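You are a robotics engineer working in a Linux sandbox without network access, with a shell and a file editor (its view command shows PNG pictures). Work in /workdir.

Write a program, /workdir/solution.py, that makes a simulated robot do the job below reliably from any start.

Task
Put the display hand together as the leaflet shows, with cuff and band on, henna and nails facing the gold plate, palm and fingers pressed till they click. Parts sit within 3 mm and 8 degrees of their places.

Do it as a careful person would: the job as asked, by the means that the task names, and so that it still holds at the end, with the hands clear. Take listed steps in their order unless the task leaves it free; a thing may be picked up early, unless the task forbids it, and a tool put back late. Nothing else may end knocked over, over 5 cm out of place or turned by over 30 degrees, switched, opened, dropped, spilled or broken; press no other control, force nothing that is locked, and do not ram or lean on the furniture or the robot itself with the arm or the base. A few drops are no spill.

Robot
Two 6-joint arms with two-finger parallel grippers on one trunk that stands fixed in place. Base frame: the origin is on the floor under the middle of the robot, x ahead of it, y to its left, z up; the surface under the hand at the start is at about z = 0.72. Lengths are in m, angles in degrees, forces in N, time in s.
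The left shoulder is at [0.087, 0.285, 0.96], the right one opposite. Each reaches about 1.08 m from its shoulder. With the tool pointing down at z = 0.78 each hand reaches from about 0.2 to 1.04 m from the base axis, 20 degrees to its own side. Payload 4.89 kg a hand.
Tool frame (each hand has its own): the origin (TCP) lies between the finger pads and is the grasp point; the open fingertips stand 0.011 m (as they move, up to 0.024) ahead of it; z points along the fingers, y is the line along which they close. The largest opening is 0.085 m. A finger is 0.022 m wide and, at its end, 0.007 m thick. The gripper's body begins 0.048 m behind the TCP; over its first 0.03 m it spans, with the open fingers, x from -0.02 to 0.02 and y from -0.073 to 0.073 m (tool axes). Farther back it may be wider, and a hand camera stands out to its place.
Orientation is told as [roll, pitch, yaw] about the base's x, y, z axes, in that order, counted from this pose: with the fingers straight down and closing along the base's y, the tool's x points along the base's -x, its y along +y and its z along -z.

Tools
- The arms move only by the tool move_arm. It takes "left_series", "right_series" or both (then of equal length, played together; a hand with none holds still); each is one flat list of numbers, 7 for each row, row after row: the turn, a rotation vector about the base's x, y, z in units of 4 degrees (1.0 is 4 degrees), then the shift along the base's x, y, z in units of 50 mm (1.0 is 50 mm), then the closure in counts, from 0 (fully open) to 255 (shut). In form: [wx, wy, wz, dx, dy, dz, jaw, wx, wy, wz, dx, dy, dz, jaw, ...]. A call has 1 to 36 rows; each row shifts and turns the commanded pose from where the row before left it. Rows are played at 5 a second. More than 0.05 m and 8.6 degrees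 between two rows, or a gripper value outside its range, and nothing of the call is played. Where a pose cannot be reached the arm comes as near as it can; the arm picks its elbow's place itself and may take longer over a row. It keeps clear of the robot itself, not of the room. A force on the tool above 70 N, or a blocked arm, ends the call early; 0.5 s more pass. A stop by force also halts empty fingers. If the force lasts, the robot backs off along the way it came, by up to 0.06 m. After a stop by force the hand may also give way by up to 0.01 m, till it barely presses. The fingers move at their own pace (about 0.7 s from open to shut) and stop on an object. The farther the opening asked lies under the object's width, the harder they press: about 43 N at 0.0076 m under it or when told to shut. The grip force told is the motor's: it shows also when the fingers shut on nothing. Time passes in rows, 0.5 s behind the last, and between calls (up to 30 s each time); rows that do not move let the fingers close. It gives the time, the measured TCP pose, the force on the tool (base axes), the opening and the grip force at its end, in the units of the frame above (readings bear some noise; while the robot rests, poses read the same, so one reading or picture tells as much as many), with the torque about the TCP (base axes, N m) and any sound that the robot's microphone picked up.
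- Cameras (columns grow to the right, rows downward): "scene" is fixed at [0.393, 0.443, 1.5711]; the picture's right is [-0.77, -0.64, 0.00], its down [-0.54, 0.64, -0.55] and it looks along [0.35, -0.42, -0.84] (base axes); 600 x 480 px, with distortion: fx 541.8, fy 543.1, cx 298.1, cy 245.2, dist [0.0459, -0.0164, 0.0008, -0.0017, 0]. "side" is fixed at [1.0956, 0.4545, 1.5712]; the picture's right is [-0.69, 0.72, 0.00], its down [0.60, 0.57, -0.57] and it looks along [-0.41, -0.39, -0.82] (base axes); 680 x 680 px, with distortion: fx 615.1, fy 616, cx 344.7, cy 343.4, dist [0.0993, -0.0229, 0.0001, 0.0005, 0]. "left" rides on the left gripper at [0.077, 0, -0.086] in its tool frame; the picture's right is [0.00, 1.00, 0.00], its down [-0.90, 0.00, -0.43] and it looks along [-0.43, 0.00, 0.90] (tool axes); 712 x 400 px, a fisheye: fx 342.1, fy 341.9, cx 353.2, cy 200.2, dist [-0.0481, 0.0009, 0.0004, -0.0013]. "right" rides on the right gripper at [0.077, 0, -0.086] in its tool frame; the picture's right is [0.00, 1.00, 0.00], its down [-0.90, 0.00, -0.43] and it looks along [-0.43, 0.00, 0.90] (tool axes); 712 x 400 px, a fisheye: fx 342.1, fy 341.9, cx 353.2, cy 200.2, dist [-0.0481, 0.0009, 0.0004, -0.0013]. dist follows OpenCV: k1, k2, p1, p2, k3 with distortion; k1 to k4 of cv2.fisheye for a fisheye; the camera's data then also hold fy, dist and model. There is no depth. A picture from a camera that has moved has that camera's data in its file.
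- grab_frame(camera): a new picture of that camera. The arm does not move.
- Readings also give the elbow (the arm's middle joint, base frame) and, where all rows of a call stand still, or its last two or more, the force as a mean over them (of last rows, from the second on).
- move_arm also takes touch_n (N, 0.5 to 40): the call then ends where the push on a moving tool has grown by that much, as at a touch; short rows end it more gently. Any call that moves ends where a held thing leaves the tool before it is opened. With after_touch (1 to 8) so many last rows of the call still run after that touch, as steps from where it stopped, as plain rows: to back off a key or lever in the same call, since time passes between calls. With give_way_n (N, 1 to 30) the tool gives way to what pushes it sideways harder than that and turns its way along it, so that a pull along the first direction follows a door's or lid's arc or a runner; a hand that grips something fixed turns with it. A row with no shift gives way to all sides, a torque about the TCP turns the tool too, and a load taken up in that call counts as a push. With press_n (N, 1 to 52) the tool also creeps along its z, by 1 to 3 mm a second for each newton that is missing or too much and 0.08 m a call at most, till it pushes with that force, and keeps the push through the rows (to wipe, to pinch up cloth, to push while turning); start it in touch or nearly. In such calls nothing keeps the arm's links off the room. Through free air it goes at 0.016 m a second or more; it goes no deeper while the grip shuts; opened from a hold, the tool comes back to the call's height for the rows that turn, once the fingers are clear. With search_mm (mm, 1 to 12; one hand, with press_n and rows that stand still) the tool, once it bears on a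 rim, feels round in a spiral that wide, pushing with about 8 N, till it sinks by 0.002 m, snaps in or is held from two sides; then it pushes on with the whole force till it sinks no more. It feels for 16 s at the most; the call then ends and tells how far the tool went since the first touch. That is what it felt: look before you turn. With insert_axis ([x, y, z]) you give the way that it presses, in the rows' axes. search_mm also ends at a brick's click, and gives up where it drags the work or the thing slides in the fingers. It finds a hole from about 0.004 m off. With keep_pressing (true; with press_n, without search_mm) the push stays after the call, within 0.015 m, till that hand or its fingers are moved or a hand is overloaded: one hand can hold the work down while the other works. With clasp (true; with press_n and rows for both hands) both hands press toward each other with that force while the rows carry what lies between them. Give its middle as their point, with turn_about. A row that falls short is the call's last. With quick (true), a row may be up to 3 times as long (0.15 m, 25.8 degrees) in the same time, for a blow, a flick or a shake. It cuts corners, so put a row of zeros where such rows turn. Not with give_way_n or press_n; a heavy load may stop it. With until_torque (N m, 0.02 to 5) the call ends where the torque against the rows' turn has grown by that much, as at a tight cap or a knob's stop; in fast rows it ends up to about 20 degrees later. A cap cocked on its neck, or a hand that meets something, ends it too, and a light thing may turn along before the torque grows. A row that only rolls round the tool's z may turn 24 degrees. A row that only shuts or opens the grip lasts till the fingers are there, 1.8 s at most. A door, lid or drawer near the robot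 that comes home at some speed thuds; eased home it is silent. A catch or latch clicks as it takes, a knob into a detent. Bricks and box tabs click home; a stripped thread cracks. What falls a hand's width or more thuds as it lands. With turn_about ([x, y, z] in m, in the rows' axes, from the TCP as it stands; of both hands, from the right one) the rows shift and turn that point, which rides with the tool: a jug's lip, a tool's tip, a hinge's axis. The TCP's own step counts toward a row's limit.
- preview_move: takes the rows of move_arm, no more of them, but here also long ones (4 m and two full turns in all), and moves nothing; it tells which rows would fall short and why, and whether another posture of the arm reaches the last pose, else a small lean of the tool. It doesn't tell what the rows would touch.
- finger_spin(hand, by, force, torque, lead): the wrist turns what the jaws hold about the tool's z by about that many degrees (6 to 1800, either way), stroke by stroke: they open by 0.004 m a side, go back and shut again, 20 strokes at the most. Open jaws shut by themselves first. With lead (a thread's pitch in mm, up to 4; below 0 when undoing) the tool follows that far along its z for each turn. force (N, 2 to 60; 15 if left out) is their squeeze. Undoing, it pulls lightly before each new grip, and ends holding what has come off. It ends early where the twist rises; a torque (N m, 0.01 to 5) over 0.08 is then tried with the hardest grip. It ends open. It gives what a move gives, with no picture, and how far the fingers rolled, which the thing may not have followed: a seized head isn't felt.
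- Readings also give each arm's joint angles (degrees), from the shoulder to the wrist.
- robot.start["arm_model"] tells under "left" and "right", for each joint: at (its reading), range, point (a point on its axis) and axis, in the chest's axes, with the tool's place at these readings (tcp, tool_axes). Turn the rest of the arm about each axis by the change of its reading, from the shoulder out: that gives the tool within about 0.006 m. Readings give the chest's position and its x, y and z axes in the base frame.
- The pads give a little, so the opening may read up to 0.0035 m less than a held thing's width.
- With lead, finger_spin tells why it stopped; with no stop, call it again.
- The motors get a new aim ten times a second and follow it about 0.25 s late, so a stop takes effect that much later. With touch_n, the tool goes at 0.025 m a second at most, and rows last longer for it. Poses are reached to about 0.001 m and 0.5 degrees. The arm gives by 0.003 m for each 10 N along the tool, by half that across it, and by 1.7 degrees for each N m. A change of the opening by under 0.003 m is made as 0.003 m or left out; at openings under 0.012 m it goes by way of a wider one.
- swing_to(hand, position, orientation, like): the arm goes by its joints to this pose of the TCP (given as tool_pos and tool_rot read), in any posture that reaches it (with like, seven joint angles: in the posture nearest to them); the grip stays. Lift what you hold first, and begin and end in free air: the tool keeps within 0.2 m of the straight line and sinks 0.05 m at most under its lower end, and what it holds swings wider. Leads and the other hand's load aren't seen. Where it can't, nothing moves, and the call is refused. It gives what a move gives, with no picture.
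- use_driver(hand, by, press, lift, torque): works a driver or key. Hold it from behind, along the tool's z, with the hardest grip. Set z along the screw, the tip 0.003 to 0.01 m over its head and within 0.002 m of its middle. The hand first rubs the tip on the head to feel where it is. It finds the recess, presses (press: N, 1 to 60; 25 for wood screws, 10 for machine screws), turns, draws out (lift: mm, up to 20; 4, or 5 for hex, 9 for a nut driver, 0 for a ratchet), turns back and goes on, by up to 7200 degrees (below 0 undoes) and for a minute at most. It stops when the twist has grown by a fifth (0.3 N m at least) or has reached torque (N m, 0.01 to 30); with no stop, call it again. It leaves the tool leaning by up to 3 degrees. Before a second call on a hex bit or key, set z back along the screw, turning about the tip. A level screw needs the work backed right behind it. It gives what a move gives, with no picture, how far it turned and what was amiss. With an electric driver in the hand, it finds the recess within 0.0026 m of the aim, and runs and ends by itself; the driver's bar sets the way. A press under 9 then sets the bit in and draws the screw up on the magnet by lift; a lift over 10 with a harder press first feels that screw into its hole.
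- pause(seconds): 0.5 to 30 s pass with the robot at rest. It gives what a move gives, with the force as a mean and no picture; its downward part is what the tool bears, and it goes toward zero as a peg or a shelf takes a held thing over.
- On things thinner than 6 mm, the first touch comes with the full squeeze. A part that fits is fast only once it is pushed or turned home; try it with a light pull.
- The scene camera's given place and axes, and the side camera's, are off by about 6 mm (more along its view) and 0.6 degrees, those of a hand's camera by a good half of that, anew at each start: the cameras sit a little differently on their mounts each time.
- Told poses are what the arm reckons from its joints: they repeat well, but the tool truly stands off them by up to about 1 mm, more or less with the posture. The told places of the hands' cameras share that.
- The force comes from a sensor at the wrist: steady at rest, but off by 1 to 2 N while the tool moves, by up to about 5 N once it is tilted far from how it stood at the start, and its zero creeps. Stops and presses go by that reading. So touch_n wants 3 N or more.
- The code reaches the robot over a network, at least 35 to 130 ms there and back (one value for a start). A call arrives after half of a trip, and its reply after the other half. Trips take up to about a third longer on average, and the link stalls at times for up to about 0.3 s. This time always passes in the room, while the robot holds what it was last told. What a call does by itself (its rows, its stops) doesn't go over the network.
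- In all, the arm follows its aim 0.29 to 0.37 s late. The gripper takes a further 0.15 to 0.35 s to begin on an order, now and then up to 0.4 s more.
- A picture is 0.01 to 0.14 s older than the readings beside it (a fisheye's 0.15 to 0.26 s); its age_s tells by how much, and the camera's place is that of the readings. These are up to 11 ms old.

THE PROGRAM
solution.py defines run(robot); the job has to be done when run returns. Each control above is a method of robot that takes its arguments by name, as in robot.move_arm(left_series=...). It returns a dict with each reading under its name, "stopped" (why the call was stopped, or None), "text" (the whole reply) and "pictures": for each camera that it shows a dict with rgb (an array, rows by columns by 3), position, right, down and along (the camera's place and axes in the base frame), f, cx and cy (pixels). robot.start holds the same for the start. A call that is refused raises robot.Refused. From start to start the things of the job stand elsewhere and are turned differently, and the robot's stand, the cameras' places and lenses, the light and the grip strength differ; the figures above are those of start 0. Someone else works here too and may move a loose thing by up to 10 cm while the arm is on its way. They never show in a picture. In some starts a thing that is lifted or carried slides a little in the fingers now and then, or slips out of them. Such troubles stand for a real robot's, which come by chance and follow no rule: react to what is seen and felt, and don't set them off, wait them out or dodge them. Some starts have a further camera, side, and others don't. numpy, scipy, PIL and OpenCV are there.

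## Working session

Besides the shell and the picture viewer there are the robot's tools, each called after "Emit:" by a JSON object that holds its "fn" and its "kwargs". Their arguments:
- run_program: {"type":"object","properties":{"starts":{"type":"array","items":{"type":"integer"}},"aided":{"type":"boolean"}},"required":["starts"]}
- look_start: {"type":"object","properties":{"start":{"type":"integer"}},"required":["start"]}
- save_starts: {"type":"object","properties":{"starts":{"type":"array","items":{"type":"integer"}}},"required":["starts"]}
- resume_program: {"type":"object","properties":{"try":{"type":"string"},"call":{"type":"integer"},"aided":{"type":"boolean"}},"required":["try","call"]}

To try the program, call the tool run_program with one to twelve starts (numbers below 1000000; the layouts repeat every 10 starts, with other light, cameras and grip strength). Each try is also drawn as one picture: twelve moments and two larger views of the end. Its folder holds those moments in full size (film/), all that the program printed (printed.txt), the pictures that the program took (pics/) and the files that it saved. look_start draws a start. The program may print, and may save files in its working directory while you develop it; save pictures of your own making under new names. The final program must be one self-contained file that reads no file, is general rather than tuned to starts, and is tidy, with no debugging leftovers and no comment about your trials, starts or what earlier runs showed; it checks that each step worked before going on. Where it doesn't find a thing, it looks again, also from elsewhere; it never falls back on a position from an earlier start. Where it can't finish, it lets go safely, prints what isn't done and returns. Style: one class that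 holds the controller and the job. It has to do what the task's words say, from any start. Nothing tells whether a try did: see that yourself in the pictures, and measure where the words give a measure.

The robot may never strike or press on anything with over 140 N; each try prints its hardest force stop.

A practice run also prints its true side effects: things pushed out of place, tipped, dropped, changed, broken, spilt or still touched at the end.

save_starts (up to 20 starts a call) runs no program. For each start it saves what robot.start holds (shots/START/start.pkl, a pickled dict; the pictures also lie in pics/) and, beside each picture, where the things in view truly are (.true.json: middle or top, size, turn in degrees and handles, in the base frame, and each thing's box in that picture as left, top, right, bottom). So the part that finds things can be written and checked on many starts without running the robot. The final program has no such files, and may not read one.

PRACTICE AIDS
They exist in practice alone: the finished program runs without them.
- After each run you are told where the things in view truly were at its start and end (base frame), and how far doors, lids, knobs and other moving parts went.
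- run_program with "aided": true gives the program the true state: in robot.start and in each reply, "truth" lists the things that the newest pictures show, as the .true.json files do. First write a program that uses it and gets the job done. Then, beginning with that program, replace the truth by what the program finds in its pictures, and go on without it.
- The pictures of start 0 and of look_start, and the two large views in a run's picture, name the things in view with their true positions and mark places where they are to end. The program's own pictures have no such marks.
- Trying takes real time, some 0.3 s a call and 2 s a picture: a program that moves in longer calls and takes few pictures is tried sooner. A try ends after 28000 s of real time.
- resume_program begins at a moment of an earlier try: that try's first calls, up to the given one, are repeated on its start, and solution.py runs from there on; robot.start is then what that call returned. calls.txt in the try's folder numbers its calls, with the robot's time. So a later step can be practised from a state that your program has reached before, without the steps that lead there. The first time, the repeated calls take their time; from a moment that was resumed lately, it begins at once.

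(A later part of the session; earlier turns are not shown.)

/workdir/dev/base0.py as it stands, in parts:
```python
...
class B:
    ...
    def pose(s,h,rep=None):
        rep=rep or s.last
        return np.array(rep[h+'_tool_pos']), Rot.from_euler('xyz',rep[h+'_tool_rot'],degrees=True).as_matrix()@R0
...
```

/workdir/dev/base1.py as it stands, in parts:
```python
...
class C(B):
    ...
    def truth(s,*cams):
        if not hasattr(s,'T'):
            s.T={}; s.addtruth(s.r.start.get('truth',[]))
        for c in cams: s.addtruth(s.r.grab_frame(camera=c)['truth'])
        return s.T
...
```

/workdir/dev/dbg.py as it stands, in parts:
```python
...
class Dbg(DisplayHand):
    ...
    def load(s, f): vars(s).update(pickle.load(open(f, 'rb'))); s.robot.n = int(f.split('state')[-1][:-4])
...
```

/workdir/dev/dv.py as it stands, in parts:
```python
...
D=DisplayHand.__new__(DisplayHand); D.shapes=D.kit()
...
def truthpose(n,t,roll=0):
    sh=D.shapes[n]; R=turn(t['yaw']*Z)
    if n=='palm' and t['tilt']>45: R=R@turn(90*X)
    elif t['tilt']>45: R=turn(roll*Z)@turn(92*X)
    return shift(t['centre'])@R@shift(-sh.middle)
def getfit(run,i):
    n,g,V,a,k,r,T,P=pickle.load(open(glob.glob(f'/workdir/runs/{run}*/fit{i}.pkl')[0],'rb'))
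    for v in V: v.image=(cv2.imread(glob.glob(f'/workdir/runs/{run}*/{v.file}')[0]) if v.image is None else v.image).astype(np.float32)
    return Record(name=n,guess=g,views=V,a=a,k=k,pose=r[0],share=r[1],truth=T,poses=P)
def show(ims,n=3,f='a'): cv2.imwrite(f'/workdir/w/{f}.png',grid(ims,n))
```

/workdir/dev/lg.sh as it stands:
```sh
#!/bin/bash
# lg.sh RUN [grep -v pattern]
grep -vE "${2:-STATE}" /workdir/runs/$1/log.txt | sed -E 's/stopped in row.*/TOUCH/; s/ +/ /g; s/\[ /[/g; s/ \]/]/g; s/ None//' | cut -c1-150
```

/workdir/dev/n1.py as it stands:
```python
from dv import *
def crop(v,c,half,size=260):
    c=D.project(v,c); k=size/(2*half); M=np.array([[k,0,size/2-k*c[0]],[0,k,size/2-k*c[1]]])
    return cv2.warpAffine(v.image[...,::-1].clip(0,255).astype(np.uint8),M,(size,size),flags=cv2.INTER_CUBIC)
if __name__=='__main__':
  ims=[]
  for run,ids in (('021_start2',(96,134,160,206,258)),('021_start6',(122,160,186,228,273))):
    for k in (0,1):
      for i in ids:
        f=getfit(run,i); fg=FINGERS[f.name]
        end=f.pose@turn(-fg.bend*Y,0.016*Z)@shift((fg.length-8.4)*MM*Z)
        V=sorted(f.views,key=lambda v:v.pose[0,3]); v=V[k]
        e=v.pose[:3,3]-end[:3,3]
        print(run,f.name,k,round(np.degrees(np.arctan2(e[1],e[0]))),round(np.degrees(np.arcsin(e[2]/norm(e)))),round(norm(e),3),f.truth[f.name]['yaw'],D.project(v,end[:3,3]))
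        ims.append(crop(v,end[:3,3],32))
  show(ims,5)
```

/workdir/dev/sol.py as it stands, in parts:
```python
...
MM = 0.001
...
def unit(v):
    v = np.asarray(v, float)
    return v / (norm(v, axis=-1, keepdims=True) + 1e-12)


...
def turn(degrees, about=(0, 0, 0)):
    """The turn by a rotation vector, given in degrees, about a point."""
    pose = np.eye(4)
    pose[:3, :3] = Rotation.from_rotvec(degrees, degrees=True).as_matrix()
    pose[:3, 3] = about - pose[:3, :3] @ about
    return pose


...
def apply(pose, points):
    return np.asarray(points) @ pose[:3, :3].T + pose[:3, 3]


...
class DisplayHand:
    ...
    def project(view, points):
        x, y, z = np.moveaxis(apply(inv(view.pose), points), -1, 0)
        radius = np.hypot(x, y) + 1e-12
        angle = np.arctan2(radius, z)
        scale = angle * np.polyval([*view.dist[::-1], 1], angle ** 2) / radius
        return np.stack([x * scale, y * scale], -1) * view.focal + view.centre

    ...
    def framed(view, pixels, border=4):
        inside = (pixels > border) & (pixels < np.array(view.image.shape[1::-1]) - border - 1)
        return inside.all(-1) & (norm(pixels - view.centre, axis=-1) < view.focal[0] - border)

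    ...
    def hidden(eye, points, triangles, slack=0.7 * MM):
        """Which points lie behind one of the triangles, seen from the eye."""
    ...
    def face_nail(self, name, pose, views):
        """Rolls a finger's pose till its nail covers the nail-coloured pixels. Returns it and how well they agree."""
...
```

Emit:
{"fn": "run_program", "kwargs": {"starts": [20,21,22,23,24,25,26,27,28,29], "aided": true}}

```text
start 20: the program ran to its end; ended at 1097 s after 630 calls; force stops 0; side effects: none; picture: runs/022_start20/film.png
truly, at the start (base frame, m): wrist stand middle [0.783, 0.119, 0.766], turned -176.0 degrees; jewelled cuff middle [0.918, 0.098, 0.735], turned -157.0 degrees; wedding band middle [1.041, 0.09, 0.741], turned 179.0 degrees; wooden palm middle [0.848, -0.078, 0.739], turned -10.0 degrees; wooden thumb middle [0.557, -0.072, 0.736], turned 34.0 degrees; wooden index finger middle [0.485, 0.195, 0.728], turned 99.0 degrees; wooden middle finger middle [0.612, 0.096, 0.768], turned 99.0 degrees; wooden ring finger middle [0.715, 0.0, 0.735], turned 73.0 degrees; wooden little finger middle [0.687, -0.045, 0.735], turned 22.0 degrees; teal pile middle [0.321, -0.088, 0.77], turned 0.0 degrees; folded baby t-shirt middle [0.323, -0.081, 0.75], turned 1.0 degrees; display hand leaflet middle [0.808, -0.237, 0.853], turned -179.0 degrees; folded baby t-shirt middle [0.321, -0.085, 0.73], turned -1.0 degrees; blue felt board middle [0.79, 0.024, 0.731], turned 179.0 degrees
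truly, at the end (base frame, m): wrist stand middle [0.457, 0.289, 0.759], turned -180.0 degrees; jewelled cuff middle [0.458, 0.291, 0.748], turned -8.0 degrees; wedding band middle [0.581, 0.029, 0.731], turned -25.0 degrees; wooden palm middle [0.47, 0.29, 0.831], turned -179.0 degrees; wooden thumb middle [0.518, 0.291, 0.845], turned -176.0 degrees; wooden index finger middle [0.488, 0.29, 0.901], turned 177.0 degrees; wooden middle finger middle [0.612, 0.096, 0.768], turned 99.0 degrees; wooden ring finger middle [0.715, 0.0, 0.735], turned 73.0 degrees; wooden little finger middle [0.687, -0.045, 0.735], turned 22.0 degrees; blue felt board middle [0.79, 0.024, 0.731], turned 179.0 degrees; teal pile middle [0.321, -0.088, 0.77], turned 0.0 degrees; folded baby t-shirt middle [0.323, -0.081, 0.75], turned 1.0 degrees; display hand leaflet middle [0.808, -0.237, 0.853], turned -179.0 degrees
Trouble: something is in the way over the middle.
Trouble: no clear way for the right arm.
Trouble: no clear way for the right arm.
Trouble: no clear way for the right arm.
Trouble: no clear way for the right arm.
Trouble: no clear way for the right arm.
Trouble: no clear way for the right arm.
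Not done: fitting the middle, fitting the ring, fitting the little, fitting the band.
Trouble: no clear way for the right arm.
Trouble: no clear way for the right arm.
Trouble: no clear way for the right arm.
Trouble: no clear way for the right arm.
Trouble: no clear way for the right arm.
Trouble: no clear way for the right arm.
Trouble: no clear way for the right arm.

start 21: the program ran to its end; ended at 982 s after 536 calls; force stops 0; side effects: none; picture: runs/022_start21/film.png
truly, at the start (base frame, m): wrist stand middle [0.8, 0.127, 0.766], turned -9.0 degrees; jewelled cuff middle [0.968, 0.113, 0.735], turned 107.0 degrees; wedding band middle [1.04, 0.09, 0.741], turned 180.0 degrees; wooden palm middle [0.813, -0.06, 0.739], turned -164.0 degrees; wooden thumb middle [0.685, -0.075, 0.736], turned -85.0 degrees; wooden index finger middle [0.494, 0.102, 0.735], turned 28.0 degrees; wooden middle finger middle [0.61, 0.09, 0.768], turned 100.0 degrees; wooden ring finger middle [0.463, -0.068, 0.735], turned 20.0 degrees; wooden little finger middle [0.53, -0.054, 0.735], turned 22.0 degrees; display hand leaflet middle [0.79, -0.232, 0.853], turned 180.0 degrees; blue felt board middle [0.79, 0.02, 0.731], turned 180.0 degrees; teal pile middle [0.321, -0.088, 0.77], turned 0.0 degrees; folded baby t-shirt middle [0.323, -0.081, 0.75], turned 1.0 degrees; folded baby t-shirt middle [0.321, -0.085, 0.73], turned -1.0 degrees
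truly, at the end (base frame, m): wrist stand middle [0.463, 0.269, 0.759], turned 180.0 degrees; jewelled cuff middle [0.462, 0.269, 0.748], turned -118.0 degrees; wedding band middle [0.701, 0.09, 0.731], turned 0.0 degrees; wooden palm middle [0.475, 0.269, 0.831], turned 180.0 degrees; wooden thumb middle [0.523, 0.269, 0.845], turned -180.0 degrees; wooden index finger middle [0.494, 0.269, 0.901], turned 180.0 degrees; wooden middle finger middle [0.61, 0.09, 0.768], turned 100.0 degrees; wooden ring finger middle [0.463, -0.068, 0.735], turned 20.0 degrees; wooden little finger middle [0.53, -0.054, 0.735], turned 22.0 degrees; blue felt board middle [0.79, 0.02, 0.731], turned 180.0 degrees; teal pile middle [0.321, -0.088, 0.77], turned 0.0 degrees; display hand leaflet middle [0.79, -0.232, 0.853], turned 180.0 degrees; folded baby t-shirt middle [0.323, -0.081, 0.75], turned 1.0 degrees
Trouble: something is in the way over the middle.
Trouble: no clear way for the right arm.
Trouble: no clear way for the right arm.
Trouble: no clear way for the right arm.
Trouble: no clear way for the right arm.
Trouble: no clear way for the right arm.
Trouble: no clear way for the right arm.
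Not done: fitting the middle, fitting the ring, fitting the little, fitting the band.
Trouble: no clear way for the right arm.
Trouble: no clear way for the right arm.
Trouble: no clear way for the right arm.
Trouble: no clear way for the right arm.
Trouble: no clear way for the right arm.
Trouble: no clear way for the right arm.
Trouble: no clear way for the right arm.

start 22: the program ran to its end; ended at 932 s after 527 calls; force stops 0; side effects: none; picture: runs/022_start22/film.png
truly, at the start (base frame, m): wrist stand middle [0.727, 0.155, 0.766], turned 111.0 degrees; jewelled cuff middle [1.003, 0.182, 0.733], turned 25.0 degrees; wedding band middle [1.04, 0.09, 0.741], turned 180.0 degrees; wooden palm middle [0.817, -0.083, 0.739], turned 16.0 degrees; wooden thumb middle [0.568, -0.088, 0.735], turned 131.0 degrees; wooden index finger middle [0.552, 0.157, 0.734], turned 27.0 degrees; wooden middle finger middle [0.61, 0.09, 0.768], turned 100.0 degrees; wooden ring finger middle [0.573, 0.04, 0.735], turned 125.0 degrees; wooden little finger middle [0.489, -0.061, 0.735], turned 92.0 degrees; display hand leaflet middle [0.79, -0.232, 0.853], turned 180.0 degrees; teal pile middle [0.321, -0.088, 0.77], turned 0.0 degrees; folded baby t-shirt middle [0.323, -0.081, 0.75], turned 1.0 degrees; folded baby t-shirt middle [0.321, -0.085, 0.73], turned -1.0 degrees
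truly, at the end (base frame, m): wrist stand middle [0.46, 0.27, 0.759], turned -180.0 degrees; jewelled cuff middle [0.46, 0.272, 0.748], turned 163.0 degrees; wedding band middle [0.7, 0.088, 0.731], turned 0.0 degrees; wooden palm middle [0.472, 0.27, 0.831], turned 180.0 degrees; wooden thumb middle [0.52, 0.27, 0.845], turned -180.0 degrees; wooden index finger middle [0.491, 0.27, 0.901], turned 178.0 degrees; wooden middle finger middle [0.61, 0.09, 0.768], turned 100.0 degrees; wooden ring finger middle [0.573, 0.04, 0.735], turned 125.0 degrees; wooden little finger middle [0.489, -0.061, 0.735], turned 92.0 degrees; blue felt board middle [0.79, 0.02, 0.731], turned 180.0 degrees; teal pile middle [0.321, -0.088, 0.77], turned 0.0 degrees; display hand leaflet middle [0.79, -0.232, 0.853], turned 180.0 degrees; folded baby t-shirt middle [0.323, -0.081, 0.75], turned 1.0 degrees
Trouble: something is in the way over the middle.
Trouble: no clear way for the right arm.
Trouble: no clear way for the right arm.
Trouble: no clear way for the right arm.
Trouble: no clear way for the right arm.
Trouble: no clear way for the right arm.
Trouble: no clear way for the right arm.
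Not done: fitting the middle, fitting the ring, fitting the little, fitting the band.
Trouble: no clear way for the right arm.
Trouble: no clear way for the right arm.
Trouble: no clear way for the right arm.
Trouble: no clear way for the right arm.
Trouble: no clear way for the right arm.
Trouble: no clear way for the right arm.
Trouble: no clear way for the right arm.

start 23: the program ran to its end; ended at 1079 s after 614 calls; force stops 0; side effects: none; picture: runs/022_start23/film.png
truly, at the start (base frame, m): wrist stand middle [0.755, 0.131, 0.766], turned -115.0 degrees; jewelled cuff middle [0.911, 0.118, 0.735], turned -2.0 degrees; wedding band middle [1.04, 0.09, 0.741], turned 180.0 degrees; wooden palm middle [0.972, -0.024, 0.739], turned 116.0 degrees; wooden thumb middle [0.803, -0.035, 0.736], turned 177.0 degrees; wooden index finger middle [0.487, 0.074, 0.735], turned 40.0 degrees; wooden middle finger middle [0.61, 0.09, 0.768], turned 100.0 degrees; wooden ring finger middle [0.632, -0.015, 0.735], turned 0.0 degrees; wooden little finger middle [0.549, -0.115, 0.734], turned 152.0 degrees; display hand leaflet middle [0.79, -0.232, 0.853], turned 180.0 degrees; blue felt board middle [0.79, 0.02, 0.731], turned 180.0 degrees
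truly, at the end (base frame, m): wrist stand middle [0.461, 0.271, 0.759], turned 180.0 degrees; jewelled cuff middle [0.461, 0.271, 0.748], turned 134.0 degrees; wedding band middle [0.7, 0.092, 0.731], turned 0.0 degrees; wooden palm middle [0.473, 0.271, 0.831], turned 180.0 degrees; wooden thumb middle [0.522, 0.27, 0.845], turned 179.0 degrees; wooden index finger middle [0.492, 0.271, 0.901], turned 178.0 degrees; wooden middle finger middle [0.61, 0.09, 0.768], turned 100.0 degrees; wooden ring finger middle [0.632, -0.015, 0.735], turned 0.0 degrees; wooden little finger middle [0.549, -0.115, 0.734], turned 152.0 degrees; blue felt board middle [0.79, 0.02, 0.731], turned 180.0 degrees; teal pile middle [0.321, -0.088, 0.77], turned 0.0 degrees; display hand leaflet middle [0.79, -0.232, 0.853], turned 180.0 degrees; folded baby t-shirt middle [0.323, -0.081, 0.75], turned 1.0 degrees; folded baby t-shirt middle [0.321, -0.085, 0.73], turned -1.0 degrees
Trouble: something is in the way over the middle.
Trouble: no clear way for the right arm.
Trouble: no clear way for the right arm.
Trouble: no clear way for the right arm.
Trouble: no clear way for the right arm.
Trouble: no clear way for the right arm.
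Trouble: no clear way for the right arm.
Not done: fitting the middle, fitting the ring, fitting the little, fitting the band.
Trouble: no clear way for the right arm.
Trouble: no clear way for the right arm.
Trouble: no clear way for the right arm.
Trouble: no clear way for the right arm.
Trouble: no clear way for the right arm.
Trouble: no clear way for the right arm.
Trouble: no clear way for the right arm.

start 24: the program ran to its end; ended at 1748 s after 1079 calls; force stops 0; side effects: none; picture: runs/022_start24/film.png
truly, at the start (base frame, m): wrist stand middle [0.76, 0.106, 0.766], turned -47.0 degrees; jewelled cuff middle [0.917, 0.095, 0.735], turned -110.0 degrees; wedding band middle [1.04, 0.09, 0.741], turned 180.0 degrees; wooden palm middle [0.944, 0.0, 0.739], turned 30.0 degrees; wooden thumb middle [0.728, -0.096, 0.735], turned 90.0 degrees; wooden index finger middle [0.562, 0.171, 0.733], turned 157.0 degrees; wooden middle finger middle [0.61, 0.09, 0.768], turned 100.0 degrees; wooden ring finger middle [0.792, -0.021, 0.735], turned 89.0 degrees; wooden little finger middle [0.457, 0.009, 0.735], turned -5.0 degrees; display hand leaflet middle [0.79, -0.24, 0.853], turned -180.0 degrees; teal pile middle [0.321, -0.088, 0.77], turned 0.0 degrees; folded baby t-shirt middle [0.323, -0.081, 0.75], turned 1.0 degrees; blue felt board middle [0.79, 0.02, 0.731], turned 180.0 degrees; folded baby t-shirt middle [0.321, -0.085, 0.73], turned -1.0 degrees
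truly, at the end (base frame, m): wrist stand middle [0.459, 0.27, 0.759], turned -177.0 degrees; jewelled cuff middle [0.459, 0.271, 0.748], turned 40.0 degrees; wedding band middle [0.449, 0.27, 0.884], turned -18.0 degrees; wooden palm middle [0.471, 0.27, 0.831], turned -178.0 degrees; wooden thumb middle [0.519, 0.272, 0.845], turned -176.0 degrees; wooden index finger middle [0.49, 0.271, 0.901], turned -178.0 degrees; wooden middle finger middle [0.469, 0.27, 0.905], turned -176.0 degrees; wooden ring finger middle [0.448, 0.269, 0.902], turned -176.0 degrees; wooden little finger middle [0.428, 0.268, 0.895], turned -178.0 degrees

start 25: the program ran to its end; ended at 1323 s after 703 calls; force stops 0; side effects: none; picture: runs/022_start25/film.png
truly, at the start (base frame, m): wrist stand middle [0.707, 0.143, 0.766], turned -97.0 degrees; jewelled cuff middle [0.908, 0.064, 0.735], turned 7.0 degrees; wedding band middle [1.04, 0.09, 0.741], turned 180.0 degrees; wooden palm middle [1.073, -0.097, 0.739], turned -163.0 degrees; wooden thumb middle [0.457, -0.067, 0.735], turned -45.0 degrees; wooden index finger middle [0.559, 0.174, 0.732], turned 81.0 degrees; wooden middle finger middle [0.61, 0.09, 0.768], turned 100.0 degrees; wooden ring finger middle [0.634, -0.084, 0.735], turned 101.0 degrees; wooden little finger middle [0.643, -0.047, 0.735], turned 93.0 degrees; display hand leaflet middle [0.755, -0.242, 0.853], turned 180.0 degrees; teal pile middle [0.321, -0.088, 0.77], turned 0.0 degrees; folded baby t-shirt middle [0.323, -0.081, 0.75], turned 1.0 degrees; folded baby t-shirt middle [0.321, -0.085, 0.73], turned -1.0 degrees; blue felt board middle [0.79, 0.02, 0.731], turned 180.0 degrees
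truly, at the end (base frame, m): wrist stand middle [0.46, 0.27, 0.759], turned 180.0 degrees; jewelled cuff middle [0.462, 0.271, 0.748], turned 158.0 degrees; wedding band middle [0.528, 0.056, 0.731], turned 11.0 degrees; wooden palm middle [0.473, 0.27, 0.831], turned 179.0 degrees; wooden thumb middle [0.521, 0.269, 0.845], turned -178.0 degrees; wooden index finger middle [0.491, 0.269, 0.901], turned 177.0 degrees; wooden middle finger middle [0.576, 0.094, 0.768], turned 102.0 degrees; wooden ring finger middle [0.607, -0.078, 0.735], turned 103.0 degrees; wooden little finger middle [0.613, -0.042, 0.735], turned 96.0 degrees; blue felt board middle [0.758, 0.031, 0.731], turned -178.0 degrees; teal pile middle [0.321, -0.088, 0.77], turned 0.0 degrees; folded baby t-shirt middle [0.323, -0.081, 0.75], turned 1.0 degrees; folded baby t-shirt middle [0.321, -0.085, 0.73], turned -1.0 degrees; display hand leaflet middle [0.755, -0.242, 0.853], turned 180.0 degrees
Trouble: something is in the way over the middle.
Trouble: no clear way for the right arm.
Trouble: no clear way for the right arm.
Trouble: no clear way for the right arm.
Trouble: no clear way for the right arm.
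Trouble: no clear way for the right arm.
Trouble: no clear way for the right arm.
Not done: fitting the middle, fitting the ring, fitting the little, fitting the band.
Trouble: no clear way for the right arm.
Trouble: no clear way for the right arm.
Trouble: no clear way for the right arm.
Trouble: no clear way for the right arm.
Trouble: no clear way for the right arm.
Trouble: no clear way for the right arm.
Trouble: no clear way for the right arm.

start 26: the program ran to its end; ended at 2445 s after 1349 calls; force stops 0; side effects: none; picture: runs/022_start26/film.png
truly, at the start (base frame, m): wrist stand middle [0.755, 0.1, 0.766], turned 15.0 degrees; jewelled cuff middle [0.931, 0.168, 0.734], turned -30.0 degrees; wedding band middle [1.04, 0.09, 0.741], turned 180.0 degrees; wooden palm middle [1.05, -0.079, 0.739], turned 2.0 degrees; wooden thumb middle [0.525, -0.014, 0.735], turned -30.0 degrees; wooden index finger middle [0.501, 0.148, 0.735], turned 163.0 degrees; wooden middle finger middle [0.61, 0.09, 0.768], turned 100.0 degrees; wooden ring finger middle [0.794, -0.072, 0.735], turned 41.0 degrees; wooden little finger middle [0.672, -0.031, 0.735], turned 61.0 degrees; display hand leaflet middle [0.78, -0.234, 0.853], turned 179.0 degrees; teal pile middle [0.321, -0.088, 0.77], turned 0.0 degrees; folded baby t-shirt middle [0.323, -0.081, 0.75], turned 1.0 degrees; folded baby t-shirt middle [0.321, -0.085, 0.73], turned -1.0 degrees; blue felt board middle [0.79, 0.02, 0.731], turned 180.0 degrees
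truly, at the end (base frame, m): wrist stand middle [0.461, 0.27, 0.759], turned -180.0 degrees; jewelled cuff middle [0.46, 0.27, 0.748], turned 175.0 degrees; wedding band middle [0.451, 0.27, 0.884], turned -52.0 degrees; wooden palm middle [0.473, 0.27, 0.831], turned 179.0 degrees; wooden thumb middle [0.522, 0.27, 0.845], turned -178.0 degrees; wooden index finger middle [0.492, 0.27, 0.901], turned -179.0 degrees; wooden middle finger middle [0.471, 0.27, 0.905], turned -178.0 degrees; wooden ring finger middle [0.451, 0.271, 0.902], turned -178.0 degrees; wooden little finger middle [0.43, 0.271, 0.895], turned -178.0 degrees
Trouble: the ring slipped out of the left hand.
Trouble: the cuff slipped out of the left hand.
Trouble: the index slipped out of the left hand.
Trouble: the index slipped out of the left hand.
Trouble: the little slipped out of the left hand.

start 27: the program ran to its end; ended at 1155 s after 639 calls; force stops 0; side effects: none; picture: runs/022_start27/film.png
truly, at the start (base frame, m): wrist stand middle [0.911, 0.088, 0.766], turned -82.0 degrees; jewelled cuff middle [0.717, 0.183, 0.732], turned -13.0 degrees; wedding band middle [1.04, 0.09, 0.741], turned 180.0 degrees; wooden palm middle [0.91, -0.052, 0.739], turned -108.0 degrees; wooden thumb middle [0.47, -0.037, 0.735], turned -57.0 degrees; wooden index finger middle [0.536, 0.062, 0.735], turned 45.0 degrees; wooden middle finger middle [0.61, 0.09, 0.768], turned 100.0 degrees; wooden ring finger middle [0.789, -0.005, 0.735], turned 3.0 degrees; wooden little finger middle [0.729, -0.062, 0.735], turned 23.0 degrees; display hand leaflet middle [0.781, -0.242, 0.853], turned 180.0 degrees; teal pile middle [0.321, -0.088, 0.77], turned 0.0 degrees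; blue felt board middle [0.79, 0.02, 0.731], turned 180.0 degrees; folded baby t-shirt middle [0.323, -0.081, 0.75], turned 1.0 degrees
truly, at the end (base frame, m): wrist stand middle [0.461, 0.27, 0.759], turned -180.0 degrees; jewelled cuff middle [0.462, 0.27, 0.748], turned 121.0 degrees; wedding band middle [0.7, 0.07, 0.731], turned 0.0 degrees; wooden palm middle [0.474, 0.27, 0.831], turned -180.0 degrees; wooden thumb middle [0.522, 0.27, 0.845], turned -179.0 degrees; wooden index finger middle [0.492, 0.27, 0.901], turned -180.0 degrees; wooden middle finger middle [0.61, 0.09, 0.768], turned 100.0 degrees; wooden ring finger middle [0.789, -0.005, 0.735], turned 3.0 degrees; wooden little finger middle [0.729, -0.062, 0.735], turned 23.0 degrees; blue felt board middle [0.79, 0.02, 0.731], turned 180.0 degrees; teal pile middle [0.321, -0.088, 0.77], turned 0.0 degrees; display hand leaflet middle [0.781, -0.242, 0.853], turned 180.0 degrees; folded baby t-shirt middle [0.323, -0.081, 0.75], turned 1.0 degrees
Trouble: the index slipped out of the left hand.
Trouble: something is in the way over the middle.
Trouble: no clear way for the right arm.
Trouble: no clear way for the right arm.
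Trouble: no clear way for the right arm.
Trouble: no clear way for the right arm.
Trouble: no clear way for the right arm.
Trouble: no clear way for the right arm.
Not done: fitting the middle, fitting the ring, fitting the little, fitting the band.
Trouble: no clear way for the right arm.
Trouble: no clear way for the right arm.
Trouble: no clear way for the right arm.
Trouble: no clear way for the right arm.
Trouble: no clear way for the right arm.
Trouble: no clear way for the right arm.
Trouble: no clear way for the right arm.

start 28: the program ran to its end; ended at 2094 s after 1187 calls; force stops 0; side effects: none; picture: runs/022_start28/film.png
truly, at the start (base frame, m): wrist stand middle [0.751, 0.154, 0.766], turned -58.0 degrees; jewelled cuff middle [0.926, 0.137, 0.735], turned 143.0 degrees; wedding band middle [1.04, 0.09, 0.741], turned 180.0 degrees; wooden palm middle [0.89, -0.003, 0.739], turned 74.0 degrees; wooden thumb middle [0.737, -0.097, 0.735], turned 79.0 degrees; wooden index finger middle [0.449, 0.154, 0.734], turned 105.0 degrees; wooden middle finger middle [0.61, 0.09, 0.768], turned 100.0 degrees; wooden ring finger middle [0.602, 0.038, 0.735], turned 71.0 degrees; wooden little finger middle [0.487, -0.093, 0.735], turned 118.0 degrees; display hand leaflet middle [0.79, -0.232, 0.853], turned 180.0 degrees
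truly, at the end (base frame, m): wrist stand middle [0.461, 0.29, 0.759], turned 180.0 degrees; jewelled cuff middle [0.462, 0.29, 0.748], turned -130.0 degrees; wedding band middle [0.451, 0.289, 0.884], turned -22.0 degrees; wooden palm middle [0.474, 0.289, 0.831], turned 179.0 degrees; wooden thumb middle [0.522, 0.289, 0.845], turned -178.0 degrees; wooden index finger middle [0.492, 0.289, 0.901], turned -179.0 degrees; wooden middle finger middle [0.471, 0.289, 0.905], turned -179.0 degrees; wooden ring finger middle [0.451, 0.29, 0.902], turned -178.0 degrees; wooden little finger middle [0.43, 0.29, 0.895], turned -180.0 degrees
Trouble: the cuff slipped out of the right hand.
Trouble: the cuff slipped out of the right hand.
Trouble: the palm is not where it was.

start 29: the program ran to its end; ended at 1751 s after 850 calls; force stops 0; side effects: none; picture: runs/022_start29/film.png
truly, at the start (base frame, m): wrist stand middle [0.878, 0.073, 0.766], turned -144.0 degrees; jewelled cuff middle [0.747, 0.171, 0.734], turned 162.0 degrees; wedding band middle [1.04, 0.09, 0.741], turned 180.0 degrees; wooden palm middle [1.025, -0.083, 0.739], turned 9.0 degrees; wooden thumb middle [0.478, -0.059, 0.736], turned -94.0 degrees; wooden index finger middle [0.561, 0.129, 0.735], turned 70.0 degrees; wooden middle finger middle [0.61, 0.09, 0.768], turned 100.0 degrees; wooden ring finger middle [0.69, 0.037, 0.735], turned 109.0 degrees; wooden little finger middle [0.76, -0.024, 0.735], turned 28.0 degrees; display hand leaflet middle [0.798, -0.238, 0.853], turned 179.0 degrees; blue felt board middle [0.79, 0.02, 0.731], turned 180.0 degrees; teal pile middle [0.321, -0.088, 0.77], turned 0.0 degrees; folded baby t-shirt middle [0.323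, -0.081, 0.75], turned 1.0 degrees
truly, at the end (base frame, m): wrist stand middle [0.558, 0.302, 0.759], turned 179.0 degrees; jewelled cuff middle [0.557, 0.301, 0.748], turned 115.0 degrees; wedding band middle [0.581, 0.031, 0.731], turned 0.0 degrees; wooden palm middle [0.545, 0.302, 0.831], turned -1.0 degrees; wooden thumb middle [0.497, 0.302, 0.846], turned 3.0 degrees; wooden index finger middle [0.561, 0.129, 0.735], turned 70.0 degrees; wooden middle finger middle [0.61, 0.09, 0.768], turned 100.0 degrees; wooden ring finger middle [0.69, 0.037, 0.735], turned 109.0 degrees; wooden little finger middle [0.76, -0.024, 0.735], turned 28.0 degrees
Trouble: the stand is not where it was.
Trouble: no place for the left camera.
Trouble: no clear way for the left arm.
Trouble: no clear way for the right arm.
Trouble: no clear way for the right arm.
Trouble: no clear way for the right arm.
Trouble: no clear way for the right arm.
Trouble: no clear way for the right arm.
Not done: fitting the thumb, fitting the index, fitting the middle, fitting the ring, fitting the little, fitting the band.
```

```bash
cd /workdir
for s in 21 23 24; do echo == $s; dev/lg.sh 022_start$s 'STATE|register|push' | grep -E -A7 "STEP \('middle|found middle" | grep -E "middle|TROUBLE" | head -12; done; tail -50 runs/022_start21/calls.txt | head -24 | tr '\n' ';'
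```

```text
== 21
63 f2 found middle err[0. -0.8 -0.8] yaw 0.0/100 tilt 0.4/0 0.4741 0.7982
512 f83 STEP ('middle',) 894.7 935
519 f84 confirm middle err[-0.3 -0.3 -0.5] yaw 0.0/100 tilt 0.1/0 0.6761
520 f84 TROUBLE something is in the way over the middle
522 f84 TROUBLE no clear way for the right arm
524 f84 TROUBLE no clear way for the right arm
525 f84 TROUBLE no clear way for the right arm
526 f84 TROUBLE no clear way for the right arm
527 f84 TROUBLE no clear way for the right arm
== 23
63 f2 found middle err[-0.8 -0.7 -0.6] yaw 98.0/100 tilt 0.5/0 0.5159 0.9548
239 f25 found middle err[-1.3 -0.9 -0.8] yaw -0.0/100 tilt 0.8/0 0.471 0.7965
590 f96 STEP ('middle',) 995.9 1055
597 f97 confirm middle err[-0.7 0.3 -0.5] yaw -0.0/100 tilt 0.1/0 0.6632
598 f97 TROUBLE something is in the way over the middle
600 f97 TROUBLE no clear way for the right arm
602 f97 TROUBLE no clear way for the right arm
603 f97 TROUBLE no clear way for the right arm
604 f97 TROUBLE no clear way for the right arm
605 f97 TROUBLE no clear way for the right arm
== 24
62 f2 found middle err[0.7 0. -1.1] yaw -0.0/100 tilt 0.8/0 0.4851 0.776
241 f25 found middle err[0.7 0.1 -0.9] yaw 96.5/100 tilt 0.8/0 0.5166 0.9877
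609 f96 STEP ('middle',) 1052 1095
616 f97 confirm middle err[0.1 0.2 -0.5] yaw 96.5/100 tilt 0.3/0 0.659
619 f99 confirm middle err[0.1 0.2 -0.2] yaw 99.5/100 tilt 0.2/0 0.7222
626 f99 hold middle 0.0148 [-0.4 -0.3 0.1]
641 f103 refit middle err[1. 0.3 -0.7] yaw -176.5/-176 tilt 0.6/0 [0.77 0.46 0.47 0.77 0.77 0.23 0.26] [0.3 0.64 -0.21]
641 f103 align middle [1.51 1.1 -0.05] [0.33 -0.52 0.36]
651 f103 lowered middle 4.051 [0.1 -0.5 -0.3]
487 866.8 s move_arm;488 867.9 s pause;489 868.0 s grab_frame;490 868.2 s preview_move;491 871.0 s move_arm;492 872.2 s pause;493 872.3 s grab_frame;494 872.7 s preview_move;495 874.1 s move_arm;496 876.2 s move_arm;497 878.5 s move_arm;498 879.5 s move_arm;499 880.4 s move_arm;500 881.3 s move_arm;501 882.4 s move_arm;502 883.3 s move_arm;503 886.3 s move_arm;504 886.4 s preview_move;505 887.8 s move_arm;506 888.9 s pause;507 889.0 s grab_frame;508 889.2 s preview_move;509 892.0 s move_arm;510 893.2 s pause;
```

```bash
cd /workdir && dev/lg.sh 022_start29 'STATE|register|push|align|refit|found (ring|little|index|thumb|middle|band)' | cut -c1-125
```

```text
1 f0 STEP first_look 1.2 1
63 f2 found stand err[0.1 0.6 -0.3] yaw 35.7/-144 tilt 0.2/0 0.7864 1.199
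63 f2 found palm err[1.3 0.7 -1.2] yaw 8.7/9 tilt 90.7/90 0.728 1.012
63 f2 found cuff err[0.2 1. 0.1] yaw -0.1/162 tilt 11.1/12 0.6948 0.8435
64 f2 STEP lay_out 131.2 155
68 f3 confirm stand err[0.1 0.2 -0.5] yaw -144.5/-144 tilt 0.3/0 0.7528
71 f5 confirm stand err[0.3 0.1 -0.5] yaw -144.5/-144 tilt 0.4/0 0.6752
78 f5 hold stand 0.0465 [0.7 -0.4 0.3]
82 f5 set_down stand [0.51 -0.9 0.1]
93 f7 confirm stand err[-0.4 0. -0.5] yaw 179.8/180 tilt 0.3/0 0.6078
98 f8 confirm band err[-0.5 0.3 -0.3] yaw 0.0/180 tilt 0.8/0 0.7084
101 f10 confirm band err[-0.3 0.3 -0.4] yaw 0.0/180 tilt 1.4/0 0.6187
108 f10 hold band 0.0221 [2. 0.9 0.4]
113 f10 set_down band [1. 0.75 0.]
116 f10 STEP ('cuff',) 242.4 259
121 f11 confirm cuff err[0.3 0.2 -0.9] yaw 0.1/162 tilt 11.8/12 0.7793
124 f13 confirm cuff err[0.8 0.2 -1.4] yaw 0.2/162 tilt 12.0/12 0.7771
131 f13 hold cuff 0.0597 [-0.2 0.7 3.1]
136 f13 set_down cuff [-0.09 0.93 -0.86]
144 f14 confirm cuff err[0.6 0.5 0.1] yaw 180.0/-18 tilt 0.2/0 0.6214
147 f16 confirm cuff err[0.6 0.9 1.1] yaw 180.0/-18 tilt 0.5/0 0.7935
154 f16 hold cuff 0.0604 [0. -0.2 0.5]
170 f17 watch stand err[-97.2 -29.5 -0.3] yaw 179.8/179 tilt 0.0/0 0.04473 [-0.72 3.47 -0.]
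170 f17 TROUBLE the stand is not where it was
178 f17 set_down cuff [0.29 0.46 0.1]
215 f18 stand stand err[-87.7 -31.9 -0.2] yaw 173.7/179 tilt 0.0/0 0.04043
215 f18 found stand err[-0.1 0.2 0.5] yaw -1.2/179 tilt 0.4/0 0.7376 1.08
215 f18 found palm err[1.9 0.3 -1.9] yaw 8.8/9 tilt 90.0/90 0.7244 1.014
215 f18 found cuff err[-0.5 0. 0.7] yaw -0.0/-18 tilt 1.1/0 0.7322 0.9485
222 f19 confirm cuff err[0.3 0. 0.1] yaw -0.0/-18 tilt 0.1/0 0.6297
225 f21 confirm cuff err[0.4 -0. 0.8] yaw -0.0/-18 tilt 0.3/0 0.7854
232 f21 hold cuff 0.0604 [-0.1 0.2 0.4]
247 f22 watch stand err[-0.3 -0.4 -0.3] yaw -1.1/179 tilt 0.0/0 0.4984 [-0.24 -0.55 -0.]
259 f26 watch stand err[-0.1 -0.5 -0.3] yaw -1.1/179 tilt 0.0/0 0.5294 [0.22 -0.15 -0.]
270 f29 lowered cuff 1.962 [0.5 -0.4 -0.3]
280 f30 watch stand err[-0.1 -0.5 -0.3] yaw -1.2/179 tilt 0.0/0 0.6593 [-0.05 0.02 -0.]
280 f33 seated cuff err[0.1 0.5 -0.5] yaw -1.2/115 tilt 0.0/0 0.706 1 [-0.74 0.02 0.29] [0. -0. -0.]
281 f33 STEP ('palm',) 560.5 587
289 f33 drag [0.26 0.09 1.31] [-91.93 77.13 -0.] [2. 0.8 1.1]
291 f33 dragged [-91.24 76.89 -2.69] [2.2 0.8 -0.1]
327 f34 stand stand err[0.1 0.3 -0.3] yaw -1.1/179 tilt 0.0/0 0.711
327 f34 found palm err[2.4 0.1 -1.9] yaw -3.9/-4 tilt 89.8/90 0.6939 0.9956
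331 f34 drag [-0.15 -0.32 1.4] [-120. 0. -0.] [1.3 1.6 1.1]
333 f34 dragged [-118.25 -0.72 1.5] [5.6 0.9 6.1]
369 f35 stand stand err[0.3 0.3 -0.3] yaw -1.1/179 tilt 0.0/0 0.7082
369 f35 found palm err[0. 0.3 0.1] yaw 38.1/38 tilt 90.0/90 0.7745 1.124
373 f35 drag [-0.2 0.57 -0.11] [-60. 103.92 -0.] [1. 1.2 0.8]
375 f35 dragged [-59.2 103.07 -0.21] [3.4 -2.6 6.4]
411 f36 stand stand err[0.2 0.1 -0.3] yaw -1.0/179 tilt 0.0/0 0.706
411 f36 found palm err[0.1 0.5 -0.] yaw 40.5/41 tilt 89.6/90 0.86 1.269
415 f37 confirm palm err[0.1 0.4 0.5] yaw 40.5/41 tilt 89.3/90 0.839
418 f39 confirm palm err[0. 0.5 0.5] yaw 40.5/41 tilt 89.7/90 0.8079
424 f39 hold palm 0.0779 [-0.2 0.6 3.8]
445 f41 hold palm 0.0241 [-3.1 -1.6 0.8]
464 f42 watch stand err[-0.3 -0.6 -0.3] yaw -1.2/179 tilt 0.0/0 0.5536 [-0.52 -0.68 -0.]
474 f45 lowered palm 4.258 [-0.7 -0.6 -0.4]
484 f46 watch stand err[-0. -0.3 -0.3] yaw -1.2/179 tilt 0.0/0 0.6531 [0.29 0.3 -0.]
484 f49 seated palm err[0.8 0.6 -0.1] yaw -0.6/-1 tilt 0.0/0 0.5934 1 [0.03 0.77 1.35] [-0. 0. 0.65]
501 f50 watch stand err[-0.2 -0.5 -0.3] yaw -1.2/179 tilt 0.0/0 0.6588 [-0.18 -0.24 -0.]
501 f53 seated palm err[0.8 0.7 -0.7] yaw -0.8/-1 tilt 0.0/0 0.5774 1 [0.23 1.02 -0.21] [-0. 0. 0.43]
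502 f53 STEP ('thumb',) 1005 1060
509 f54 confirm thumb err[1.2 0. -0.3] yaw -94.2/-94 tilt 90.1/89 0.8953
512 f56 confirm thumb err[1.2 0.1 -0.1] yaw -93.9/-94 tilt 88.9/89 0.8657
519 f56 hold thumb 0.0182 [-0.1 0.6 0.7]
529 f57 nail thumb 0.7181 7.969
533 f58 nail thumb 0.7623 17.77
540 f58 hold thumb 0.0145 [-3.6 -3.1 1.3]
560 f59 watch palm err[1.5 0.2 -0.7] yaw -0.6/-1 tilt 0.0/0 0.5556 [0.74 -0.42 -0.]
572 f63 watch palm err[1.5 0.2 -0.7] yaw -0.6/-1 tilt 0.0/0 0.5606 [-0.03 0.02 -0.]
582 f66 lowered thumb 3.012 [-0.8 -0.5 0.1]
592 f67 watch palm err[1.6 0.3 -0.7] yaw -0.6/-1 tilt 0.0/0 0.5326 [0.09 0.08 -0.]
592 f70 seated thumb err[0.1 0.7 -1.4] yaw -16.4/-14 tilt 0.7/0 0.6339 0.9604 [-1. -0.09 1.06] [0.68 -0.09 -15.4]
601 f70 hold thumb 0.0149 [-0.7 -0.9 0.]
604 f70 TROUBLE no place for the left camera
607 f70 TROUBLE no clear way for the left arm
649 f71 stand stand err[0.1 0.3 -0.3] yaw -1.1/179 tilt 0.0/0 0.7011
658 f72 watch palm err[1. 0.7 -0.7] yaw -0.7/-1 tilt 0.0/0 0.5147 [-0.04 -0.8 0.]
658 f75 seated thumb err[0.4 1.1 -1.5] yaw -9.4/3 tilt 4.1/0 0.6038 0.5826 [-0.05 1.08 1.04] [4.1 0.03 -8.27]
659 f75 TROUBLE no clear way for the right arm
698 f76 stand stand err[-0.2 0.2 -0.2] yaw -1.2/179 tilt 0.0/0 0.7918
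707 f77 watch palm err[1. 0.6 -0.7] yaw -0.7/-1 tilt 0.0/0 0.5168 [0.25 -0.72 0.]
707 f80 seated thumb err[0.4 1. -1.4] yaw -8.9/3 tilt 4.1/0 0.5966 0.5229 [-0.05 1.07 1.12] [4.1 0.05 -7.75]
707 f80 TROUBLE no clear way for the right arm
744 f81 stand stand err[-0.3 0.9 -0.2] yaw -1.0/179 tilt 0.0/0 0.696
753 f82 watch palm err[1.1 0.7 -0.7] yaw -0.7/-1 tilt 0.0/0 0.5134 [0.43 -1.34 0.]
753 f85 seated thumb err[0.5 1. -1.4] yaw -8.9/3 tilt 4.1/0 0.6145 0.5786 [-0.08 1.03 1.12] [4.1 0.05 -7.73]
753 f85 TROUBLE no clear way for the right arm
790 f86 stand stand err[0.4 0.3 -0.2] yaw -1.2/179 tilt 0.0/0 0.7409
799 f87 watch palm err[1. 0.6 -0.7] yaw -0.8/-1 tilt 0.0/0 0.5231 [-0.29 -0.83 0.]
799 f90 seated thumb err[0.5 0.8 -1.3] yaw -8.7/3 tilt 4.1/0 0.6052 0.602 [0.01 0.89 1.28] [4.1 0.05 -7.48]
799 f90 TROUBLE no clear way for the right arm
836 f91 stand stand err[-0. 0.7 -0.2] yaw -1.2/179 tilt 0.0/0 0.7417
845 f92 watch palm err[1.2 0.5 -0.7] yaw -0.8/-1 tilt 0.0/0 0.5247 [0.24 -1.33 0.]
845 f95 seated thumb err[0.5 0.8 -1.4] yaw -9.3/3 tilt 4.1/0 0.609 0.5635 [-0.01 0.93 1.16] [4.1 0.03 -8.14]
845 f95 TROUBLE no clear way for the right arm
848 f95 STEP withdraw 1745 1743
```

```bash
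cd /workdir/dev && python - <<'E'
import pickle
s=pickle.load(open('/workdir/shots/0/start.pkl','rb'))
m=s['arm_model']['right']; print([j['range'] for j in (m['joints'] if 'joints' in m else m)])
E
cat > p1.py <<'E'
from dv import *
from n1 import crop
import re
def ev(pose,view):
    points = apply(pose, [[(x * MM, -0.05, z * MM) for x in range(-50, 51, 2)] for z in (8, 10, 12)])
    pixels = D.project(view, points); sq = unit(points[1, 25] - view.pose[:3, 3]) @ pose[:3, 1]
    if sq > 0.1 and D.framed(view, pixels).all() and not D.hidden(view.pose[:3, 3], points[1], view.screens).any():
        colours = D.colours(view, pixels).mean(0); yellow = (colours[:, 1] - colours[:, 2]) / (colours.sum(1) + 15)
        return round(float(sq),2),round(float(yellow[16:35].mean()),3),round(float(yellow[np.r_[:8, -8:0]].mean()),3)
ims=[]
for run,i in (('022_start29',34),('022_start29',7),('022_start29',30),('022_start24',25),('022_start23',25),('021_start2',40)):
    f=getfit(run,i); P=truthpose('stand',f.truth['stand'])
    print(run,i,'plate',[e for v in f.views if (e:=ev(P,v))],'back',[e for v in f.views if (e:=ev(P@turn(180*Z),v))])
    if run=='022_start29': ims+=[crop(v,P[:3,3],110,330) for v in f.views if ev(P,v) or ev(P@turn(180*Z),v)]
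for s in range(10):
    d,S,T=pickle.load(open(f'/tmp/sv{s}.pkl','rb')); P=truthpose('stand',T['stand'])
    print(s,'plate',[e for v in S['left'] if (e:=ev(P,v))],'back',[e for v in S['left'] if (e:=ev(P@turn(180*Z),v))], round(d.face_nail('middle',d.poses['middle'],S['left'])[1],2))
f=getfit('022_start21',84); ims.append(crop(f.views[0],apply(f.pose,(0,0,.07)),40,330))
show(ims[:10],5)
E
python p1.py
```

```text
022_start29 34 plate [] back []
022_start29 7 plate [(0.5, 0.181, 0.039)] back []
022_start29 30 plate [] back [(0.15, 0.022, 0.019), (0.22, 0.025, 0.028)]
022_start24 25 plate [] back []
022_start23 25 plate [] back []
021_start2 40 plate [] back []
0 plate [(0.2, 0.114, 0.038)] back [] 0.9
1 plate [(0.18, 0.076, -0.078)] back [] 0.91
2 plate [] back [(0.36, -0.05, -0.015), (0.22, -0.053, -0.015), (0.3, -0.036, -0.005)] 0.92
3 plate [(0.57, 0.164, 0.001), (0.15, 0.081, -0.024)] back [(0.23, -0.058, -0.066)] 0.91
4 plate [(0.3, 0.102, -0.07)] back [] 0.9
5 plate [(0.47, 0.14, -0.01), (0.15, 0.072, -0.023)] back [] 0.87
6 plate [] back [(0.35, -0.014, 0.016), (0.14, -0.03, 0.012)] 0.92
7 plate [(0.56, 0.114, -0.045), (0.28, 0.094, -0.074)] back [] 0.88
8 plate [(0.32, 0.026, -0.037), (0.3, 0.065, -0.026), (0.36, 0.098, -0.024)] back [] 0.87
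9 plate [(0.6, 0.137, -0.026), (0.18, 0.086, -0.055), (0.34, 0.119, -0.039)] back [] 0.87Traceback (most recent call last):
  File "<stdin>", line 3, in <module>
TypeError: string indices must be integers, not 'str'
```

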